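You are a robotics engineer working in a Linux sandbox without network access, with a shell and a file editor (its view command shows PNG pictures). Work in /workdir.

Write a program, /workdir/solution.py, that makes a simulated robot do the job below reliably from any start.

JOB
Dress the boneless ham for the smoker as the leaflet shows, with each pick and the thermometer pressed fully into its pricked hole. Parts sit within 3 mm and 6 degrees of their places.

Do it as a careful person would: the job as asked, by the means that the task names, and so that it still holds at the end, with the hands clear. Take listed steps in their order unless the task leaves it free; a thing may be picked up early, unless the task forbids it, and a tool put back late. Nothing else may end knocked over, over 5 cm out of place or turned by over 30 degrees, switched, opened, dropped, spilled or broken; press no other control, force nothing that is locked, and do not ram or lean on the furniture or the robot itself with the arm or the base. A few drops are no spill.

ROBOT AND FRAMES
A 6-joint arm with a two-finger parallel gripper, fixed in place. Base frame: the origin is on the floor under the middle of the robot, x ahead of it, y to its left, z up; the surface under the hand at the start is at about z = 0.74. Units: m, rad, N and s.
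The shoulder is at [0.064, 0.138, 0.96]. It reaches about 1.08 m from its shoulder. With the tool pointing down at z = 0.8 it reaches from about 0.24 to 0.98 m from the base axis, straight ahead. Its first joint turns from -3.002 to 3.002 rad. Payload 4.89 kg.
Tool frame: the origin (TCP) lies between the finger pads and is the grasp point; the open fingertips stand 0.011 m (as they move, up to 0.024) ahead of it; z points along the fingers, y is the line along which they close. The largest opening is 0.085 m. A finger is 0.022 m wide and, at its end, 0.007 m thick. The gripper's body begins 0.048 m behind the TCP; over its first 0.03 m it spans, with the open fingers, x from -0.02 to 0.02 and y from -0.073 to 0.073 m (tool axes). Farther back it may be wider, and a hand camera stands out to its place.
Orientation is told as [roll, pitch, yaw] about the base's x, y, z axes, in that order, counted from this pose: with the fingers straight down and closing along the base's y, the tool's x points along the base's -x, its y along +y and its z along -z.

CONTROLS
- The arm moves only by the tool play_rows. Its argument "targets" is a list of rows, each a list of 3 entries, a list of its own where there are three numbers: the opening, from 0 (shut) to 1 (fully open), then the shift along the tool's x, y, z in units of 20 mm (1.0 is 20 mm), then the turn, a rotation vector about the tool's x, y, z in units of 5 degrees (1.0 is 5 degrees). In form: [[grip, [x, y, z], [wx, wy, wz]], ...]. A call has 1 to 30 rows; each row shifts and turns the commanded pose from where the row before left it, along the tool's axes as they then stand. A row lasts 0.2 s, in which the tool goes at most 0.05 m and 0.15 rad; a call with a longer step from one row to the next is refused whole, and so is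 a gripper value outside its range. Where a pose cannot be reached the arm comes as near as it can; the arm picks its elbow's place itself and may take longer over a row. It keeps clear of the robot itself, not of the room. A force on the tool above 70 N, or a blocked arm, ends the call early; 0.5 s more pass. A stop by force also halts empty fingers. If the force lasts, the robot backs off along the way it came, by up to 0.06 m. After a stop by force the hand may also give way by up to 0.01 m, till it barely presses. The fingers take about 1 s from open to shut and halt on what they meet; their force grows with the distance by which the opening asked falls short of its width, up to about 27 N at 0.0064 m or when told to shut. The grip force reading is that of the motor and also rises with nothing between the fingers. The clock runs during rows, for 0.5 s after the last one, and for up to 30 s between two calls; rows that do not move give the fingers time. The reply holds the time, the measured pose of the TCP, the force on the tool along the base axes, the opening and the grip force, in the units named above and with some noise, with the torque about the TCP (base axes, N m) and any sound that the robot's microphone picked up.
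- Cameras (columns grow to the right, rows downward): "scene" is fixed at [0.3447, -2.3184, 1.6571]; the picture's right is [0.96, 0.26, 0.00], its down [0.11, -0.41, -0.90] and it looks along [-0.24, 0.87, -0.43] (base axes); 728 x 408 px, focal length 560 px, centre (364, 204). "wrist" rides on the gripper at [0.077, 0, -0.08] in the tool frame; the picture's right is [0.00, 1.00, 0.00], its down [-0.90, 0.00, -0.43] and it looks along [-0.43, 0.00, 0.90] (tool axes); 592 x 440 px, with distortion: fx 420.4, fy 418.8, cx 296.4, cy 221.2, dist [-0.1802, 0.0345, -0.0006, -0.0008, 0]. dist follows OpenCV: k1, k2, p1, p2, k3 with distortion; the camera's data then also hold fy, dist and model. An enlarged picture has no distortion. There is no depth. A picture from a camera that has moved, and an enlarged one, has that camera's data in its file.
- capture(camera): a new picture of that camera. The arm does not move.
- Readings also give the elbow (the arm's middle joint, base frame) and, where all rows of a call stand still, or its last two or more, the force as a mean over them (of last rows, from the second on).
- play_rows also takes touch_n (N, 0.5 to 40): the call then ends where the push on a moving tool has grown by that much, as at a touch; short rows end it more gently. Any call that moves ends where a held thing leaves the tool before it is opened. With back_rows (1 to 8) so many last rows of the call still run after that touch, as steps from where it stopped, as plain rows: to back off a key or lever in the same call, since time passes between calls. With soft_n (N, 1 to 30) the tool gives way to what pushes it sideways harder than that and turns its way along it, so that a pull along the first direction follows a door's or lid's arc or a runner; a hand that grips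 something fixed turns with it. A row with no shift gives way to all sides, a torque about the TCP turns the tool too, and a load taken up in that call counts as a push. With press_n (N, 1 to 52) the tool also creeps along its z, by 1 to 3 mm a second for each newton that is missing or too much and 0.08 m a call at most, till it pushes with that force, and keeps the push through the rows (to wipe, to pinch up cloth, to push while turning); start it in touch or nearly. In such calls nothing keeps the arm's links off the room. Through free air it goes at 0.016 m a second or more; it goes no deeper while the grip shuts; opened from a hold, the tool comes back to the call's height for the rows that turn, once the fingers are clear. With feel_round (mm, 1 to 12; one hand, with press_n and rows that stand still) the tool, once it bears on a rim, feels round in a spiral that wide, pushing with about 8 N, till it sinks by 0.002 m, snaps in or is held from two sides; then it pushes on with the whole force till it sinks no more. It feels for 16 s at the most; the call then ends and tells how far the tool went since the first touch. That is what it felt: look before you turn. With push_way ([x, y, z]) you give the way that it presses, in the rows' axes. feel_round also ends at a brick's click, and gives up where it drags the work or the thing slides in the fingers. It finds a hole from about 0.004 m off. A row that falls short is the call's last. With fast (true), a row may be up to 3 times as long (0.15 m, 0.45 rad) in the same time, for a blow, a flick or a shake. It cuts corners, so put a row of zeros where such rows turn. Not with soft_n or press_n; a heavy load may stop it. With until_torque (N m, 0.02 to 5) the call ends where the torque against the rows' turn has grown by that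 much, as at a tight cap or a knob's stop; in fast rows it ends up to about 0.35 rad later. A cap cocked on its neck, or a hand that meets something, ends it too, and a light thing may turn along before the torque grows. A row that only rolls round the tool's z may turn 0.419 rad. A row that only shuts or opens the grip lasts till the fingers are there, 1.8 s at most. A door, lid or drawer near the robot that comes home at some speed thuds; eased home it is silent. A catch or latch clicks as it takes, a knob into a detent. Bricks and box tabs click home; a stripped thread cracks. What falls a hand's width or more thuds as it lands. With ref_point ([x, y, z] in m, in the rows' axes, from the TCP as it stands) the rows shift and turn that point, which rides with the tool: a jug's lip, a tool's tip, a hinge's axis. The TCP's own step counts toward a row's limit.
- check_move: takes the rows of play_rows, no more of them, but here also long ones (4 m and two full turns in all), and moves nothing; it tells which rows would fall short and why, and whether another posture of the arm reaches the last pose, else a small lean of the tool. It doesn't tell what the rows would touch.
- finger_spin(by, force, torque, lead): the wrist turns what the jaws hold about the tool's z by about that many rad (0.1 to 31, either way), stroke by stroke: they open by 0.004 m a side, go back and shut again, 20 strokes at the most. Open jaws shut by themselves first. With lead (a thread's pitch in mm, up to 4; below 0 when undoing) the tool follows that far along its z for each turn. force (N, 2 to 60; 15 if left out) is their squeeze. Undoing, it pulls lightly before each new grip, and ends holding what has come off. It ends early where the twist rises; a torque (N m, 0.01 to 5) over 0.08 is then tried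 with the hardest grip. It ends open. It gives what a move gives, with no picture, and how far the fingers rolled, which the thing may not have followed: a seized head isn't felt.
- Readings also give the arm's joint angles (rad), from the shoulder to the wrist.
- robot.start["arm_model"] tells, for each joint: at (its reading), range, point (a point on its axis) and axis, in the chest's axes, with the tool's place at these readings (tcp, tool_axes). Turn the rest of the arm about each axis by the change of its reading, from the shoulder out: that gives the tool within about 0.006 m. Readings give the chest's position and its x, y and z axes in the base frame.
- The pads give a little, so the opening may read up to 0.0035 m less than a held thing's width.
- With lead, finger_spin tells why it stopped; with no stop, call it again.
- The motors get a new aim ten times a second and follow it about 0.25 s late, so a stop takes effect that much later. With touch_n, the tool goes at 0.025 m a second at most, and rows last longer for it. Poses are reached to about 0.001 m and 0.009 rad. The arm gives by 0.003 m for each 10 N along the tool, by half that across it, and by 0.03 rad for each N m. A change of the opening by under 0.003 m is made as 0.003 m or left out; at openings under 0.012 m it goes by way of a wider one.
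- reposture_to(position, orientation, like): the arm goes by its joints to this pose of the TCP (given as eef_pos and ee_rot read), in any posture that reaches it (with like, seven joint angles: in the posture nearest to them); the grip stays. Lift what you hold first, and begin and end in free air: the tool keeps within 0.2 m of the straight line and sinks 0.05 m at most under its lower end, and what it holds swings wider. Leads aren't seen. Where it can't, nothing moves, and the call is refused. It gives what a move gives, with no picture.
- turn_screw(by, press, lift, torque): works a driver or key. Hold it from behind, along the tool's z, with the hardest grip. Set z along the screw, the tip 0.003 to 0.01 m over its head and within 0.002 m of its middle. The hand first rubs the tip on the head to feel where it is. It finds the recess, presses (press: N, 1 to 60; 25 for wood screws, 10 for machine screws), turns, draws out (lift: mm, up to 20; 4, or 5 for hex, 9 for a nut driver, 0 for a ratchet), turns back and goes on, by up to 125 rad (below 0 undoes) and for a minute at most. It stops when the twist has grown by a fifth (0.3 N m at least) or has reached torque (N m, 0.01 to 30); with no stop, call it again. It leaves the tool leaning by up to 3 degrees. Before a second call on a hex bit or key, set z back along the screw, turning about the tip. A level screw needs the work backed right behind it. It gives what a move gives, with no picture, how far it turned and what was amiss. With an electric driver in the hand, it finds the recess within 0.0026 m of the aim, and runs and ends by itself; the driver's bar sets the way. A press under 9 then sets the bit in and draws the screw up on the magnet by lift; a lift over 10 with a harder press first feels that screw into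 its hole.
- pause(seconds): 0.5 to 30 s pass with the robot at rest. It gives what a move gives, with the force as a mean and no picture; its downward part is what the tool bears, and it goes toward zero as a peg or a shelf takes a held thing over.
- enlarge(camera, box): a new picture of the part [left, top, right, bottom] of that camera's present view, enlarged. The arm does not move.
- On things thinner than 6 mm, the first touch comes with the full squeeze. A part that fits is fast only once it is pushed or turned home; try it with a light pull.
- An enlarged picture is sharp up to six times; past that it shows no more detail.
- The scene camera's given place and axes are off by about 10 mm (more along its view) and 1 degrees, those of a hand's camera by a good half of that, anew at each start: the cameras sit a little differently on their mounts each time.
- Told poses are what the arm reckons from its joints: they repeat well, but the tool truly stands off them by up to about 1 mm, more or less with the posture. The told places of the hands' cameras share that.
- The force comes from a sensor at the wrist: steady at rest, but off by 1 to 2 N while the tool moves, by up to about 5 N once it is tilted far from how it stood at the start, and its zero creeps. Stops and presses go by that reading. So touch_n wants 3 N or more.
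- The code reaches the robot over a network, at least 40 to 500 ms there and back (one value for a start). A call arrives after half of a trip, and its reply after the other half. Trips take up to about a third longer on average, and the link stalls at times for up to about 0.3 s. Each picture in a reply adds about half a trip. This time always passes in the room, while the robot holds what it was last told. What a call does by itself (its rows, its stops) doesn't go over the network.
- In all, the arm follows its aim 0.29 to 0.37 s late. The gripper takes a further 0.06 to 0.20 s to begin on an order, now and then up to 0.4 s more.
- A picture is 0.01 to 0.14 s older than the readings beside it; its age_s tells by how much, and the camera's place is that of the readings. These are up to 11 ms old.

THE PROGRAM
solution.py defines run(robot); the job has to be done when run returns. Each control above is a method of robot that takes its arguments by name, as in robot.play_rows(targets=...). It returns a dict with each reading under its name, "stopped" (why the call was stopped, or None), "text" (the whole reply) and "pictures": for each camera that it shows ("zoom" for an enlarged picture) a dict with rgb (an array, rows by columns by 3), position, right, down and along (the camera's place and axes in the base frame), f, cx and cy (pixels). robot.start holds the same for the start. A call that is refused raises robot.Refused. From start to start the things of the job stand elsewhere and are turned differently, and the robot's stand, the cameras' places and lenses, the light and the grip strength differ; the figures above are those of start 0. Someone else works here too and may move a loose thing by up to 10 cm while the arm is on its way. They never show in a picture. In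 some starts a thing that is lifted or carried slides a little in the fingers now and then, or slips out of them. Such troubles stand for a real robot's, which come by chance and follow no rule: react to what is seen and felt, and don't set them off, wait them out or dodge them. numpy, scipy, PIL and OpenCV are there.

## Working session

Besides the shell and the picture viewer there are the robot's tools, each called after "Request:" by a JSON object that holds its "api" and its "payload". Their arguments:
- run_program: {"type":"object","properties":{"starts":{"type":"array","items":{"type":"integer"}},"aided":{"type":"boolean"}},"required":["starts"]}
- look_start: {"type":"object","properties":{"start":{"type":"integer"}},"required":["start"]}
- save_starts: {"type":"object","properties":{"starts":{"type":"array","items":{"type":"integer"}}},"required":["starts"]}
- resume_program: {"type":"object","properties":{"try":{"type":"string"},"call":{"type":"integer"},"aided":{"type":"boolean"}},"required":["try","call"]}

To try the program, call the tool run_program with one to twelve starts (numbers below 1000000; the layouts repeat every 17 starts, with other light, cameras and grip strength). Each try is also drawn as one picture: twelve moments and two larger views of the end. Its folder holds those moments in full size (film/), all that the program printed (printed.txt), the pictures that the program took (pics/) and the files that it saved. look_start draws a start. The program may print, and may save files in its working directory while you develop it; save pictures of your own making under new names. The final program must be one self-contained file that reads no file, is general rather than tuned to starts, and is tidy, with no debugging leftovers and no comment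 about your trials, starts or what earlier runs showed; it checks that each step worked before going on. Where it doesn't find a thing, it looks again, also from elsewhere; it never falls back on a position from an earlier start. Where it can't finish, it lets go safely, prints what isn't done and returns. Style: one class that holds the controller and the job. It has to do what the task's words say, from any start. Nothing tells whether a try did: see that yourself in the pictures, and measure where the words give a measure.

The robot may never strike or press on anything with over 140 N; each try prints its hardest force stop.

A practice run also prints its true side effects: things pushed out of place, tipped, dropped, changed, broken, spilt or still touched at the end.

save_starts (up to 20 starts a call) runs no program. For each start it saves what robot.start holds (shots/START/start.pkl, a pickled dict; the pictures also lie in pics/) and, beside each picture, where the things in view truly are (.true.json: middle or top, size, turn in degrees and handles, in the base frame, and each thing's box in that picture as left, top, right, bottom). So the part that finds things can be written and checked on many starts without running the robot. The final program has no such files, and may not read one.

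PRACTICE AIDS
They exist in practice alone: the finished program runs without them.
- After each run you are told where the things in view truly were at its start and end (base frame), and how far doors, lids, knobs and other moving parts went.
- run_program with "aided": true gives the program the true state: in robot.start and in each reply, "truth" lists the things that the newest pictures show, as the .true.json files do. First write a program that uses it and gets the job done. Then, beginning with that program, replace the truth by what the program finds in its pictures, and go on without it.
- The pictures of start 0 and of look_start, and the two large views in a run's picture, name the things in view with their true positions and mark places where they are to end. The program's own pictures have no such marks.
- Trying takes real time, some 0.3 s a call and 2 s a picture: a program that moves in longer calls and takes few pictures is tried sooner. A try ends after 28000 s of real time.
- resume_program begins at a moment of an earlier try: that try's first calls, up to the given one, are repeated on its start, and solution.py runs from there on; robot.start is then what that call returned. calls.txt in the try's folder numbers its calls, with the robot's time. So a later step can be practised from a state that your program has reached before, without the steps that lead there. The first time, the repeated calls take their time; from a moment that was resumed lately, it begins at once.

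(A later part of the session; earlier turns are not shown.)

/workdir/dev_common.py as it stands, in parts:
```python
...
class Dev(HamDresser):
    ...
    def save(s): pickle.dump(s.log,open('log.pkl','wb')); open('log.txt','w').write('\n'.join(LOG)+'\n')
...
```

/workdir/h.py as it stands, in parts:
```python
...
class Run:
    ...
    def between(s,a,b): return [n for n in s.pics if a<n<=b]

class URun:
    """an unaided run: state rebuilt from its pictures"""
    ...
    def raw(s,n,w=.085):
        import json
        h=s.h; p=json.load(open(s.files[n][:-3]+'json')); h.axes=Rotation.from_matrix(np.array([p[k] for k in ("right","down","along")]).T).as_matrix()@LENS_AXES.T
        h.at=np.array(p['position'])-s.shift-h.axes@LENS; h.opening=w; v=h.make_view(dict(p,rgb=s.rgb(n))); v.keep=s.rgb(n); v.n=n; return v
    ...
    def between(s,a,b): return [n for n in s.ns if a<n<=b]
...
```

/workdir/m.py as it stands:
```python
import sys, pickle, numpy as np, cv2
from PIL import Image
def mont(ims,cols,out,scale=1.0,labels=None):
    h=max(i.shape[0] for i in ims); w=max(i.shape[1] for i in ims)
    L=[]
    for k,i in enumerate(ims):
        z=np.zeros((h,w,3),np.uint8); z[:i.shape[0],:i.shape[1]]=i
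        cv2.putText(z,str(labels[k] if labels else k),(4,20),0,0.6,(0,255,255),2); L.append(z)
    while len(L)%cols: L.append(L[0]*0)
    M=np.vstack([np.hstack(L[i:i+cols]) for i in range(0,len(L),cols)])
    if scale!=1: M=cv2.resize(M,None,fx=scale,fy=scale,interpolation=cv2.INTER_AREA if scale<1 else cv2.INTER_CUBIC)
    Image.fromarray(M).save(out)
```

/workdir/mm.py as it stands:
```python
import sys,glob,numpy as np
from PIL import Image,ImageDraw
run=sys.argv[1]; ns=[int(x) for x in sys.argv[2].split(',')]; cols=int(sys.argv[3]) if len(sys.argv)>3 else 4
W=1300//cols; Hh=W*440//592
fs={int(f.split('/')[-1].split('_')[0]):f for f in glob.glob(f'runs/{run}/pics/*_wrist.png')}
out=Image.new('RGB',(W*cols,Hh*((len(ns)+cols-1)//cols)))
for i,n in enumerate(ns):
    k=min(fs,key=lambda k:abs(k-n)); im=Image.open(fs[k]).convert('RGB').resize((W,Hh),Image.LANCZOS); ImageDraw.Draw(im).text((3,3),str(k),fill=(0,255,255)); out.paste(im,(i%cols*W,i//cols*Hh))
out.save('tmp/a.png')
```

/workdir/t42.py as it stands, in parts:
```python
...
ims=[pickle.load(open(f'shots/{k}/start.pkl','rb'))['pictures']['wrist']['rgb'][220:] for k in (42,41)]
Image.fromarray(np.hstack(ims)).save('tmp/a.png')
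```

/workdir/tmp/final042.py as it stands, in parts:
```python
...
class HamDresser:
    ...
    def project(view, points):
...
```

Request:
{"api": "run_program", "payload": {"starts": [42,44,45,46,47,48,49,50,51,52], "aided": false}}

```text
start 42: the program ran to its end; ended at 1556 s after 602 calls; force stops 0; side effects: none; picture: runs/042_start42/film.png
truly, at the start (base frame, m): pineapple ring middle [0.284, 0.61, 0.758], turned -45.0 degrees; pineapple ring middle [0.218, 0.707, 0.758], turned -33.0 degrees; pineapple ring middle [0.159, 0.482, 0.758], turned -64.0 degrees; pineapple ring middle [0.077, 0.627, 0.758], turned -81.0 degrees; cherry pick middle [0.39, 0.166, 0.752], turned 68.0 degrees; kumquat pick middle [0.549, 0.132, 0.764], turned 41.0 degrees; kumquat pick middle [0.476, 0.065, 0.752], turned -111.0 degrees; kumquat pick middle [0.636, 0.351, 0.762], turned -144.0 degrees; meat thermometer middle [0.66, 0.122, 0.757], turned 9.0 degrees
truly, at the end (base frame, m): pineapple ring middle [0.394, 0.37, 0.848], turned -68.0 degrees; pineapple ring middle [0.394, 0.488, 0.848], turned -84.0 degrees; pineapple ring middle [0.336, 0.429, 0.848], turned -100.0 degrees; pineapple ring middle [0.453, 0.429, 0.848], turned -125.0 degrees; cherry pick middle [0.394, 0.371, 0.842], turned -136.0 degrees; cherry pick middle [0.394, 0.488, 0.842], turned 157.0 degrees; cherry pick middle [0.335, 0.429, 0.842], turned -135.0 degrees; cherry pick middle [0.453, 0.429, 0.842], turned 80.0 degrees; kumquat pick middle [0.453, 0.371, 0.846], turned 178.0 degrees; kumquat pick middle [0.34, 0.376, 0.846], turned 166.0 degrees; kumquat pick middle [0.448, 0.483, 0.846], turned 2.0 degrees; kumquat pick middle [0.335, 0.488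, 0.846], turned -165.0 degrees; meat thermometer middle [0.394, 0.43, 0.845], turned 146.0 degrees; boneless ham middle [0.394, 0.429, 0.797], turned -45.0 degrees; carving board middle [0.387, 0.422, 0.773], turned -45.0 degrees; ham garnish leaflet middle [0.57, 0.648, 0.873], turned -43.0 degrees
truly, parts that move: brown carton front bottom flap turns from 90 (shut) to 0 (open) degrees: 0 at the start, 0 to 0 on the way, 0 at the end
Trying again: the kumquat is no longer there.
Trying again: no loose kumquat is to be seen.
Trying again: the kumquat is no longer there.
Trying again: no loose kumquat is to be seen.
Trying again: the kumquat is no longer there.
Trying again: no loose kumquat is to be seen.
Trying again: the kumquat is no longer there.
The ham is dressed.

start 44: the program ran to its end; ended at 1092 s after 421 calls; force stops 0; side effects: none; picture: runs/042_start44/film.png
truly, at the start (base frame, m): pineapple ring middle [0.327, 0.846, 0.758], turned 79.0 degrees; pineapple ring middle [0.218, 0.744, 0.758], turned 88.0 degrees; pineapple ring middle [0.313, 0.484, 0.756], turned -150.0 degrees; cherry pick middle [0.63, 0.24, 0.764], turned -99.0 degrees; cherry pick middle [0.666, 0.202, 0.764], turned -154.0 degrees; cherry pick middle [0.57, 0.208, 0.752], turned 31.0 degrees; cherry pick middle [0.67, 0.471, 0.764], turned -55.0 degrees; kumquat pick middle [0.665, 0.262, 0.764], turned 103.0 degrees; kumquat pick middle [0.444, 0.334, 0.752], turned -178.0 degrees; kumquat pick middle [0.776, 0.197, 0.752], turned -2.0 degrees; kumquat pick middle [0.791, 0.352, 0.764], turned 167.0 degrees; meat thermometer middle [0.535, 0.271, 0.758], turned 34.0 degrees
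truly, at the end (base frame, m): pineapple ring middle [0.559, 0.534, 0.848], turned -71.0 degrees; pineapple ring middle [0.5, 0.594, 0.848], turned 33.0 degrees; pineapple ring middle [0.501, 0.476, 0.848], turned 57.0 degrees; pineapple ring middle [0.441, 0.535, 0.848], turned -178.0 degrees; cherry pick middle [0.5, 0.477, 0.842], turned 69.0 degrees; cherry pick middle [0.559, 0.535, 0.842], turned 101.0 degrees; cherry pick middle [0.5, 0.594, 0.842], turned 75.0 degrees; cherry pick middle [0.441, 0.535, 0.842], turned 78.0 degrees; kumquat pick middle [0.554, 0.589, 0.846], turned -164.0 degrees; kumquat pick middle [0.446, 0.482, 0.846], turned 11.0 degrees; kumquat pick middle [0.559, 0.477, 0.846], turned -83.0 degrees; kumquat pick middle [0.441, 0.594, 0.846], turned 154.0 degrees; meat thermometer middle [0.5, 0.536, 0.845], turned 96.0 degrees; boneless ham middle [0.5, 0.535, 0.797], turned -45.0 degrees; carving board middle [0.493, 0.528, 0.773], turned -45.0 degrees; ham garnish leaflet middle [0.709, 0.736, 0.873], turned -47.0 degrees
truly, parts that move: brown carton left bottom flap turns from 90 (shut) to 0 (open) degrees: 0 at the start, 0 to 0 on the way, 0 at the end; brown carton front bottom flap turns from 90 (shut) to 0 (open) degrees: 0 at the start, 0 to 0 on the way, 0 at the end; brown carton back bottom flap turns from 90 (shut) to 0 (open) degrees: 0 at the start, 0 to 0 on the way, 0 at the end
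The ham is dressed.

start 45: the program ran to its end; ended at 973 s after 401 calls; force stops 0; side effects: none; picture: runs/042_start45/film.png
truly, at the start (base frame, m): pineapple ring middle [0.374, 0.537, 0.758], turned 133.0 degrees; pineapple ring middle [0.269, 0.59, 0.758], turned -2.0 degrees; pineapple ring middle [0.258, 0.431, 0.758], turned -104.0 degrees; pineapple ring middle [0.12, 0.517, 0.758], turned -79.0 degrees; cherry pick middle [0.492, 0.132, 0.764], turned -175.0 degrees; cherry pick middle [0.685, -0.003, 0.752], turned 78.0 degrees; cherry pick middle [0.417, 0.12, 0.752], turned 126.0 degrees; cherry pick middle [0.717, 0.299, 0.764], turned 42.0 degrees; kumquat pick middle [0.501, 0.085, 0.752], turned -26.0 degrees; kumquat pick middle [0.741, 0.093, 0.762], turned -80.0 degrees; kumquat pick middle [0.723, 0.034, 0.752], turned -150.0 degrees; kumquat pick middle [0.719, 0.363, 0.752], turned 35.0 degrees; meat thermometer middle [0.579, 0.009, 0.757], turned -83.0 degrees; boneless ham middle [0.465, 0.358, 0.797], turned -45.0 degrees; carving board middle [0.458, 0.351, 0.773], turned -45.0 degrees; ham garnish leaflet middle [0.65, 0.59, 0.873], turned -39.0 degrees
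truly, at the end (base frame, m): pineapple ring middle [0.465, 0.301, 0.848], turned 104.0 degrees; pineapple ring middle [0.524, 0.358, 0.848], turned -33.0 degrees; pineapple ring middle [0.465, 0.418, 0.848], turned -133.0 degrees; pineapple ring middle [0.407, 0.36, 0.848], turned -139.0 degrees; cherry pick middle [0.406, 0.359, 0.842], turned 150.0 degrees; cherry pick middle [0.465, 0.3, 0.842], turned 27.0 degrees; cherry pick middle [0.523, 0.359, 0.842], turned -173.0 degrees; cherry pick middle [0.465, 0.417, 0.842], turned 162.0 degrees; kumquat pick middle [0.406, 0.417, 0.846], turned 137.0 degrees; kumquat pick middle [0.411, 0.305, 0.846], turned 164.0 degrees; kumquat pick middle [0.518, 0.412, 0.846], turned -66.0 degrees; kumquat pick middle [0.523, 0.3, 0.846], turned 35.0 degrees; meat thermometer middle [0.465, 0.359, 0.845], turned -41.0 degrees; boneless ham middle [0.465, 0.359, 0.797], turned -45.0 degrees; carving board middle [0.458, 0.351, 0.773], turned -45.0 degrees; ham garnish leaflet middle [0.65, 0.59, 0.873], turned -39.0 degrees
The ham is dressed.

start 46: the program ran to its end; ended at 1072 s after 419 calls; force stops 0; side effects: none; picture: runs/042_start46/film.png
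truly, at the start (base frame, m): pineapple ring middle [0.286, 0.635, 0.758], turned -28.0 degrees; pineapple ring middle [0.164, 0.718, 0.758], turned -174.0 degrees; pineapple ring middle [0.154, 0.464, 0.758], turned 91.0 degrees; pineapple ring middle [0.085, 0.639, 0.758], turned 140.0 degrees; cherry pick middle [0.643, 0.089, 0.752], turned -57.0 degrees; cherry pick middle [0.503, 0.263, 0.792], turned -45.0 degrees; cherry pick middle [0.695, 0.123, 0.752], turned 133.0 degrees; cherry pick middle [0.697, 0.318, 0.764], turned -33.0 degrees; kumquat pick middle [0.46, 0.117, 0.752], turned 70.0 degrees; kumquat pick middle [0.472, 0.138, 0.764], turned 78.0 degrees; kumquat pick middle [0.618, 0.392, 0.764], turned 20.0 degrees; meat thermometer middle [0.556, 0.109, 0.757], turned -158.0 degrees; boneless ham middle [0.394, 0.429, 0.797], turned -45.0 degrees; ham garnish leaflet middle [0.56, 0.675, 0.873], turned -38.0 degrees; carving board middle [0.387, 0.422, 0.773], turned -45.0 degrees
truly, at the end (base frame, m): pineapple ring middle [0.395, 0.488, 0.848], turned -75.0 degrees; pineapple ring middle [0.394, 0.371, 0.848], turned 153.0 degrees; pineapple ring middle [0.454, 0.429, 0.848], turned 62.0 degrees; pineapple ring middle [0.336, 0.43, 0.848], turned 140.0 degrees; cherry pick middle [0.394, 0.488, 0.842], turned -157.0 degrees; cherry pick middle [0.335, 0.429, 0.842], turned -24.0 degrees; cherry pick middle [0.453, 0.429, 0.842], turned 147.0 degrees; cherry pick middle [0.394, 0.371, 0.842], turned 169.0 degrees; kumquat pick middle [0.34, 0.376, 0.846], turned -91.0 degrees; kumquat pick middle [0.453, 0.371, 0.846], turned 137.0 degrees; kumquat pick middle [0.335, 0.488, 0.846], turned 145.0 degrees; kumquat pick middle [0.448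, 0.483, 0.846], turned -105.0 degrees; meat thermometer middle [0.394, 0.429, 0.845], turned -146.0 degrees; boneless ham middle [0.394, 0.429, 0.797], turned -45.0 degrees; carving board middle [0.387, 0.422, 0.773], turned -45.0 degrees; ham garnish leaflet middle [0.56, 0.675, 0.873], turned -38.0 degrees
The ham is dressed.

start 47: the program ran to its end; ended at 1051 s after 410 calls; force stops 0; side effects: none; picture: runs/042_start47/film.png
truly, at the start (base frame, m): pineapple ring middle [0.361, 0.807, 0.757], turned -115.0 degrees; pineapple ring middle [0.164, 0.57, 0.757], turned -53.0 degrees; pineapple ring middle [0.216, 0.738, 0.758], turned 109.0 degrees; cherry pick middle [0.678, 0.13, 0.752], turned 57.0 degrees; cherry pick middle [0.746, 0.204, 0.75], turned -146.0 degrees; cherry pick middle [0.551, 0.211, 0.764], turned -114.0 degrees; kumquat pick middle [0.539, 0.185, 0.752], turned 111.0 degrees; kumquat pick middle [0.662, 0.233, 0.762], turned 178.0 degrees; kumquat pick middle [0.696, 0.459, 0.762], turned -8.0 degrees; meat thermometer middle [0.622, 0.172, 0.763], turned -106.0 degrees
truly, at the end (base frame, m): pineapple ring middle [0.524, 0.499, 0.848], turned -68.0 degrees; pineapple ring middle [0.464, 0.441, 0.848], turned -148.0 degrees; pineapple ring middle [0.406, 0.501, 0.848], turned -52.0 degrees; pineapple ring middle [0.464, 0.559, 0.848], turned 110.0 degrees; cherry pick middle [0.465, 0.559, 0.842], turned -15.0 degrees; cherry pick middle [0.523, 0.5, 0.842], turned 50.0 degrees; cherry pick middle [0.406, 0.5, 0.842], turned 168.0 degrees; cherry pick middle [0.465, 0.441, 0.842], turned 167.0 degrees; kumquat pick middle [0.406, 0.559, 0.846], turned -41.0 degrees; kumquat pick middle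 [0.411, 0.446, 0.846], turned 159.0 degrees; kumquat pick middle [0.518, 0.554, 0.846], turned -88.0 degrees; kumquat pick middle [0.523, 0.441, 0.846], turned 161.0 degrees; meat thermometer middle [0.465, 0.5, 0.845], turned -95.0 degrees; boneless ham middle [0.465, 0.5, 0.797], turned -45.0 degrees; carving board middle [0.458, 0.493, 0.773], turned -45.0 degrees; ham garnish leaflet middle [0.698, 0.672, 0.873], turned -44.0 degrees
truly, parts that move: brown carton back bottom flap turns from 90 (shut) to 0 (open) degrees: 0 at the start, 0 to 0 on the way, 0 at the end; brown carton front bottom flap turns from 90 (shut) to 0 (open) degrees: 0 at the start, 0 to 0 on the way, 0 at the end; brown carton left bottom flap turns from 90 (shut) to 0 (open) degrees: 0 at the start, 0 to 0 on the way, 0 at the end; brown carton back wall turns from 90 (shut) to 0 (open) degrees: 178 at the start, 178 to 178 on the way, 178 at the end; brown carton left wall turns from 90 (shut) to 0 (open) degrees: 2 at the start, 2 to 2 on the way, 2 at the end
The ham is dressed.

start 48: the program ran to its end; ended at 1282 s after 544 calls; force stops 0; side effects: none; picture: runs/042_start48/film.png
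truly, at the start (base frame, m): pineapple ring middle [0.249, 0.645, 0.758], turned -45.0 degrees; pineapple ring middle [0.217, 0.75, 0.758], turned -146.0 degrees; pineapple ring middle [0.051, 0.552, 0.758], turned 147.0 degrees; pineapple ring middle [0.1, 0.677, 0.758], turned 20.0 degrees; cherry pick middle [0.386, 0.182, 0.751], turned 127.0 degrees; cherry pick middle [0.332, 0.224, 0.752], turned -25.0 degrees; cherry pick middle [0.569, 0.434, 0.765], turned 73.0 degrees; kumquat pick middle [0.541, 0.154, 0.764], turned 115.0 degrees; kumquat pick middle [0.413, 0.142, 0.75], turned 102.0 degrees; kumquat pick middle [0.713, 0.363, 0.752], turned 33.0 degrees; meat thermometer middle [0.644, 0.158, 0.758], turned -61.0 degrees; boneless ham middle [0.359, 0.465, 0.797], turned -45.0 degrees
truly, at the end (base frame, m): pineapple ring middle [0.299, 0.466, 0.848], turned -30.0 degrees; pineapple ring middle [0.359, 0.406, 0.848], turned -175.0 degrees; pineapple ring middle [0.418, 0.465, 0.848], turned 106.0 degrees; pineapple ring middle [0.358, 0.524, 0.848], turned 28.0 degrees; cherry pick middle [0.3, 0.465, 0.842], turned 110.0 degrees; cherry pick middle [0.359, 0.406, 0.842], turned -178.0 degrees; kumquat pick middle [0.417, 0.406, 0.846], turned -178.0 degrees; kumquat pick middle [0.3, 0.523, 0.846], turned 146.0 degrees; kumquat pick middle [0.305, 0.411, 0.846], turned -91.0 degrees; meat thermometer middle [0.647, 0.169, 0.797], turned 177.0 degrees; boneless ham middle [0.359, 0.465, 0.797], turned -45.0 degrees; carving board middle [0.351, 0.458, 0.773], turned -45.0 degrees
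truly, parts that move: brown carton left bottom flap turns from 90 (shut) to 0 (open) degrees: 0 at the start, 0 to 0 on the way, 0 at the end; brown carton front bottom flap turns from 90 (shut) to 0 (open) degrees: 0 at the start, 0 to 0 on the way, 0 at the end; brown carton back bottom flap turns from 90 (shut) to 0 (open) degrees: 0 at the start, 0 to 0 on the way, 0 at the end; brown carton left wall turns from 90 (shut) to 0 (open) degrees: 2 at the start, 2 to 2 on the way, 2 at the end; brown carton back wall turns from 90 (shut) to 0 (open) degrees: 178 at the start, 178 to 178 on the way, 178 at the end
Trying again: the cherry can't be made out in the hand.
Trying again: stopped in row 10: the held thing left the tool; the commanded pose is now the measured one.
Trying again: no loose thermometer is to be seen.
Trying again: the thermometer is no longer there.
Trying again: no loose thermometer is to be seen.
Trying again: no loose thermometer is to be seen.
Trying again: no loose thermometer is to be seen.
Trying again: no loose thermometer is to be seen.
Trying again: no loose thermometer is to be seen.
Not done (too many tries have failed). Still to be placed: 1 x thermometer.

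start 49: the program ran to its end; ended at 892 s after 376 calls; force stops 0; side effects: none; picture: runs/042_start49/film.png
truly, at the start (base frame, m): pineapple ring middle [0.193, 0.675, 0.758], turned -74.0 degrees; pineapple ring middle [0.238, 0.493, 0.758], turned -45.0 degrees; pineapple ring middle [0.085, 0.537, 0.758], turned 138.0 degrees; cherry pick middle [0.445, 0.174, 0.764], turned 55.0 degrees; cherry pick middle [0.539, 0.228, 0.792], turned -45.0 degrees; cherry pick middle [0.46, 0.068, 0.752], turned -49.0 degrees; cherry pick middle [0.61, 0.407, 0.764], turned -92.0 degrees; kumquat pick middle [0.616, 0.11, 0.762], turned 96.0 degrees; kumquat pick middle [0.424, 0.136, 0.752], turned -68.0 degrees; kumquat pick middle [0.498, 0.073, 0.752], turned -172.0 degrees; kumquat pick middle [0.75, 0.218, 0.764], turned -136.0 degrees; meat thermometer middle [0.723, 0.03, 0.751], turned -80.0 degrees
truly, at the end (base frame, m): pineapple ring middle [0.371, 0.395, 0.848], turned 107.0 degrees; pineapple ring middle [0.489, 0.394, 0.848], turned -111.0 degrees; pineapple ring middle [0.429, 0.337, 0.848], turned -75.0 degrees; pineapple ring middle [0.43, 0.454, 0.848], turned 79.0 degrees; cherry pick middle [0.371, 0.394, 0.842], turned 103.0 degrees; cherry pick middle [0.429, 0.335, 0.842], turned -34.0 degrees; cherry pick middle [0.429, 0.453, 0.842], turned 122.0 degrees; cherry pick middle [0.488, 0.394, 0.842], turned 123.0 degrees; kumquat pick middle [0.371, 0.453, 0.846], turned -176.0 degrees; kumquat pick middle [0.483, 0.448, 0.846], turned 159.0 degrees; kumquat pick middle [0.376, 0.34, 0.846], turned -76.0 degrees; kumquat pick middle [0.488, 0.335, 0.846], turned 175.0 degrees; meat thermometer middle [0.43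, 0.394, 0.845], turned -56.0 degrees; boneless ham middle [0.429, 0.394, 0.797], turned -45.0 degrees; carving board middle [0.422, 0.387, 0.773], turned -45.0 degrees; ham garnish leaflet middle [0.64, 0.594, 0.873], turned -45.0 degrees
The ham is dressed.

start 50: the program ran to its end; ended at 1068 s after 400 calls; force stops 0; side effects: none; picture: runs/042_start50/film.png
truly, at the start (base frame, m): pineapple ring middle [0.461, 0.645, 0.758], turned -45.0 degrees; pineapple ring middle [0.43, 0.779, 0.758], turned -53.0 degrees; pineapple ring middle [0.315, 0.51, 0.758], turned 41.0 degrees; pineapple ring middle [0.226, 0.647, 0.758], turned -76.0 degrees; cherry pick middle [0.63, 0.162, 0.752], turned 38.0 degrees; cherry pick middle [0.689, 0.138, 0.764], turned 84.0 degrees; cherry pick middle [0.723, 0.341, 0.792], turned -45.0 degrees; cherry pick middle [0.84, 0.261, 0.764], turned 37.0 degrees; kumquat pick middle [0.759, 0.152, 0.762], turned 71.0 degrees; kumquat pick middle [0.828, 0.185, 0.762], turned -96.0 degrees; kumquat pick middle [0.542, 0.252, 0.752], turned -24.0 degrees; kumquat pick middle [0.728, 0.5, 0.764], turned -2.0 degrees; meat thermometer middle [0.595, 0.23, 0.758], turned 69.0 degrees; boneless ham middle [0.571, 0.465, 0.797], turned -45.0 degrees; carving board middle [0.564, 0.457, 0.773], turned -45.0 degrees
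truly, at the end (base frame, m): pineapple ring middle [0.572, 0.522, 0.848], turned -75.0 degrees; pineapple ring middle [0.571, 0.406, 0.848], turned -83.0 degrees; pineapple ring middle [0.512, 0.465, 0.848], turned 10.0 degrees; pineapple ring middle [0.63, 0.465, 0.848], turned -116.0 degrees; cherry pick middle [0.512, 0.465, 0.842], turned 135.0 degrees; cherry pick middle [0.571, 0.523, 0.842], turned 159.0 degrees; cherry pick middle [0.629, 0.465, 0.842], turned -33.0 degrees; cherry pick middle [0.571, 0.406, 0.842], turned 161.0 degrees; kumquat pick middle [0.624, 0.518, 0.846], turned -160.0 degrees; kumquat pick middle [0.517, 0.411, 0.846], turned 170.0 degrees; kumquat pick middle [0.629, 0.406, 0.846], turned 125.0 degrees; kumquat pick middle [0.512, 0.523, 0.846], turned -157.0 degrees; meat thermometer middle [0.571, 0.465, 0.845], turned 116.0 degrees; boneless ham middle [0.571, 0.465, 0.797], turned -45.0 degrees; carving board middle [0.564, 0.458, 0.773], turned -45.0 degrees; ham garnish leaflet middle [0.816, 0.622, 0.873], turned -43.0 degrees
The ham is dressed.

start 51: the program ran to its end; ended at 1119 s after 422 calls; force stops 0; side effects: none; picture: runs/042_start51/film.png
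truly, at the start (base frame, m): pineapple ring middle [0.358, 0.617, 0.758], turned 41.0 degrees; pineapple ring middle [0.292, 0.712, 0.758], turned -76.0 degrees; pineapple ring middle [0.216, 0.457, 0.758], turned 38.0 degrees; pineapple ring middle [0.129, 0.563, 0.758], turned -64.0 degrees; cherry pick middle [0.623, 0.045, 0.753], turned 93.0 degrees; cherry pick middle [0.557, 0.285, 0.764], turned -53.0 degrees; cherry pick middle [0.578, 0.093, 0.764], turned -2.0 degrees; cherry pick middle [0.726, 0.263, 0.764], turned -12.0 degrees; kumquat pick middle [0.41, 0.138, 0.75], turned 97.0 degrees; kumquat pick middle [0.523, 0.06, 0.752], turned -48.0 degrees; kumquat pick middle [0.452, 0.18, 0.762], turned 125.0 degrees; kumquat pick middle [0.618, 0.348, 0.764], turned 115.0 degrees; meat thermometer middle [0.678, 0.118, 0.758], turned 179.0 degrees; boneless ham middle [0.429, 0.394, 0.797], turned -45.0 degrees; carving board middle [0.422, 0.387, 0.773], turned -45.0 degrees; ham garnish leaflet middle [0.604, 0.619, 0.873], turned -50.0 degrees
truly, at the end (base frame, m): pineapple ring middle [0.429, 0.452, 0.848], turned -2.0 degrees; pineapple ring middle [0.488, 0.394, 0.848], turned -107.0 degrees; pineapple ring middle [0.371, 0.394, 0.848], turned -6.0 degrees; pineapple ring middle [0.43, 0.335, 0.848], turned -110.0 degrees; cherry pick middle [0.429, 0.335, 0.842], turned 107.0 degrees; cherry pick middle [0.371, 0.394, 0.842], turned 159.0 degrees; cherry pick middle [0.488, 0.394, 0.842], turned 141.0 degrees; cherry pick middle [0.429, 0.453, 0.842], turned 66.0 degrees; kumquat pick middle [0.371, 0.453, 0.846], turned 165.0 degrees; kumquat pick middle [0.483, 0.448, 0.846], turned 171.0 degrees; kumquat pick middle [0.488, 0.335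, 0.846], turned 125.0 degrees; kumquat pick middle [0.376, 0.34, 0.846], turned 178.0 degrees; meat thermometer middle [0.429, 0.394, 0.845], turned -139.0 degrees; boneless ham middle [0.429, 0.394, 0.797], turned -45.0 degrees; carving board middle [0.422, 0.387, 0.773], turned -45.0 degrees; ham garnish leaflet middle [0.604, 0.619, 0.873], turned -50.0 degrees
The ham is dressed.

start 52: the program ran to its end; ended at 915 s after 397 calls; force stops 0; side effects: none; picture: runs/042_start52/film.png
truly, at the start (base frame, m): pineapple ring middle [0.414, 0.619, 0.756], turned 66.0 degrees; pineapple ring middle [0.329, 0.531, 0.758], turned 140.0 degrees; pineapple ring middle [0.226, 0.583, 0.758], turned -82.0 degrees; pineapple ring middle [0.184, 0.468, 0.758], turned 103.0 degrees; cherry pick middle [0.506, 0.117, 0.764], turned 35.0 degrees; cherry pick middle [0.652, 0.199, 0.792], turned -45.0 degrees; cherry pick middle [0.733, 0.275, 0.764], turned -120.0 degrees; kumquat pick middle [0.656, 0.058, 0.762], turned 111.0 degrees; kumquat pick middle [0.593, 0.004, 0.762], turned -177.0 degrees; kumquat pick middle [0.714, 0.028, 0.764], turned -179.0 degrees; kumquat pick middle [0.769, 0.122, 0.764], turned -61.0 degrees; meat thermometer middle [0.834, 0.006, 0.751], turned -82.0 degrees
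truly, at the end (base frame, m): pineapple ring middle [0.443, 0.323, 0.848], turned 28.0 degrees; pineapple ring middle [0.559, 0.323, 0.848], turned 109.0 degrees; pineapple ring middle [0.502, 0.381, 0.848], turned -126.0 degrees; pineapple ring middle [0.501, 0.265, 0.848], turned 58.0 degrees; cherry pick middle [0.5, 0.264, 0.842], turned 40.0 degrees; cherry pick middle [0.5, 0.382, 0.842], turned 126.0 degrees; cherry pick middle [0.559, 0.323, 0.842], turned -25.0 degrees; cherry pick middle [0.441, 0.323, 0.842], turned 69.0 degrees; kumquat pick middle [0.446, 0.269, 0.846], turned 157.0 degrees; kumquat pick middle [0.554, 0.377, 0.846], turned -164.0 degrees; kumquat pick middle [0.441, 0.382, 0.846], turned -170.0 degrees; kumquat pick middle [0.559, 0.264, 0.846], turned 163.0 degrees; meat thermometer middle [0.5, 0.323, 0.845], turned 49.0 degrees; boneless ham middle [0.5, 0.323, 0.797], turned -45.0 degrees; carving board middle [0.493, 0.316, 0.773], turned -45.0 degrees; ham garnish leaflet middle [0.724, 0.52, 0.873], turned -53.0 degrees
truly, parts that move: brown carton front bottom flap turns from 90 (shut) to 0 (open) degrees: 0 at the start, 0 to 0 on the way, 0 at the end
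The ham is dressed.
```

```bash
cd /workdir; cat > near.py <<'E'
# near.py RUN x y z from to : crops round a point in the pictures that show it
from h import *
r=URun(sys.argv[1]); c=np.array([float(x) for x in sys.argv[2:5]]); a,b=int(sys.argv[5]),int(sys.argv[6]); out=[]
for n in r.between(a,b):
    v=r.raw(n); u,d=r.h.project(v,c)
    if 30<u[0]<560 and 30<u[1]<400 and len(out)<12:
        half=int(0.085*420/d); im=np.pad(v.keep,((300,300),(300,300),(0,0)))[int(u[1])+300-half:int(u[1])+300+half,int(u[0])+300-half:int(u[0])+300+half]
        im=cv2.resize(im,(216,216),interpolation=cv2.INTER_CUBIC); cv2.putText(im,str(n),(2,14),0,.5,(0,255,255)); out.append(im)
out+=[0*out[0]]*(-len(out)%6)
Image.fromarray(np.vstack([np.hstack(out[i:i+6]) for i in range(0,len(out),6)])).save('tmp/a.png')
E
ls runs/042_start48/pics/*wrist.png | sed 's/.*\///; s/_.*//' | sort -n | tail -n 72| tr '\n' ' '; echo; ls runs/042_start42/pics/*wrist.png | sed 's/.*\///; s/_.*//' | sort -n | tail -n 122| tr '\n' ' '
```

```text
412 414 416 425 427 431 434 441 443 445 448 450 453 461 463 465 467 469 471 474 476 480 482 484 486 488 490 492 494 497 499 501 505 507 509 511 513 515 517 519 524 526 528 530 532 534 536 538 542 544 546 548 551 553 555 557 561 563 565 567 569 571 573 575 580 582 584 586 588 590 592 594 
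295 297 299 301 304 306 314 319 322 329 331 333 336 344 346 351 357 361 364 371 373 376 378 386 388 393 396 403 405 407 416 418 420 424 426 428 430 432 435 437 439 443 445 447 449 451 453 455 457 460 462 464 468 470 472 474 476 478 480 482 487 489 491 493 495 497 499 501 503 505 507 511 514 516 518 520 522 524 526 530 532 534 536 538 540 542 545 547 549 551 555 557 559 561 563 565 567 569 572 574 576 584 586 588 590 599 601 605 608 615 617 619 621 623 626 631 636 641 645 648 655 657 
```

Request:
{"api": "save_starts", "payload": {"starts": [48]}}

```text
shots/48: start.pkl, pics/000_scene.true.json, pics/000_wrist.true.json
```

```bash
cd /workdir; export OMP_NUM_THREADS=1; python near.py 042_start48 .647 .169 .797 440 520; cp tmp/a.png tmp/b.png; python mm.py 042_start42 403,405,407,416,418,420,443,445,447,586,588,590 6
```

```text
(no output)
```

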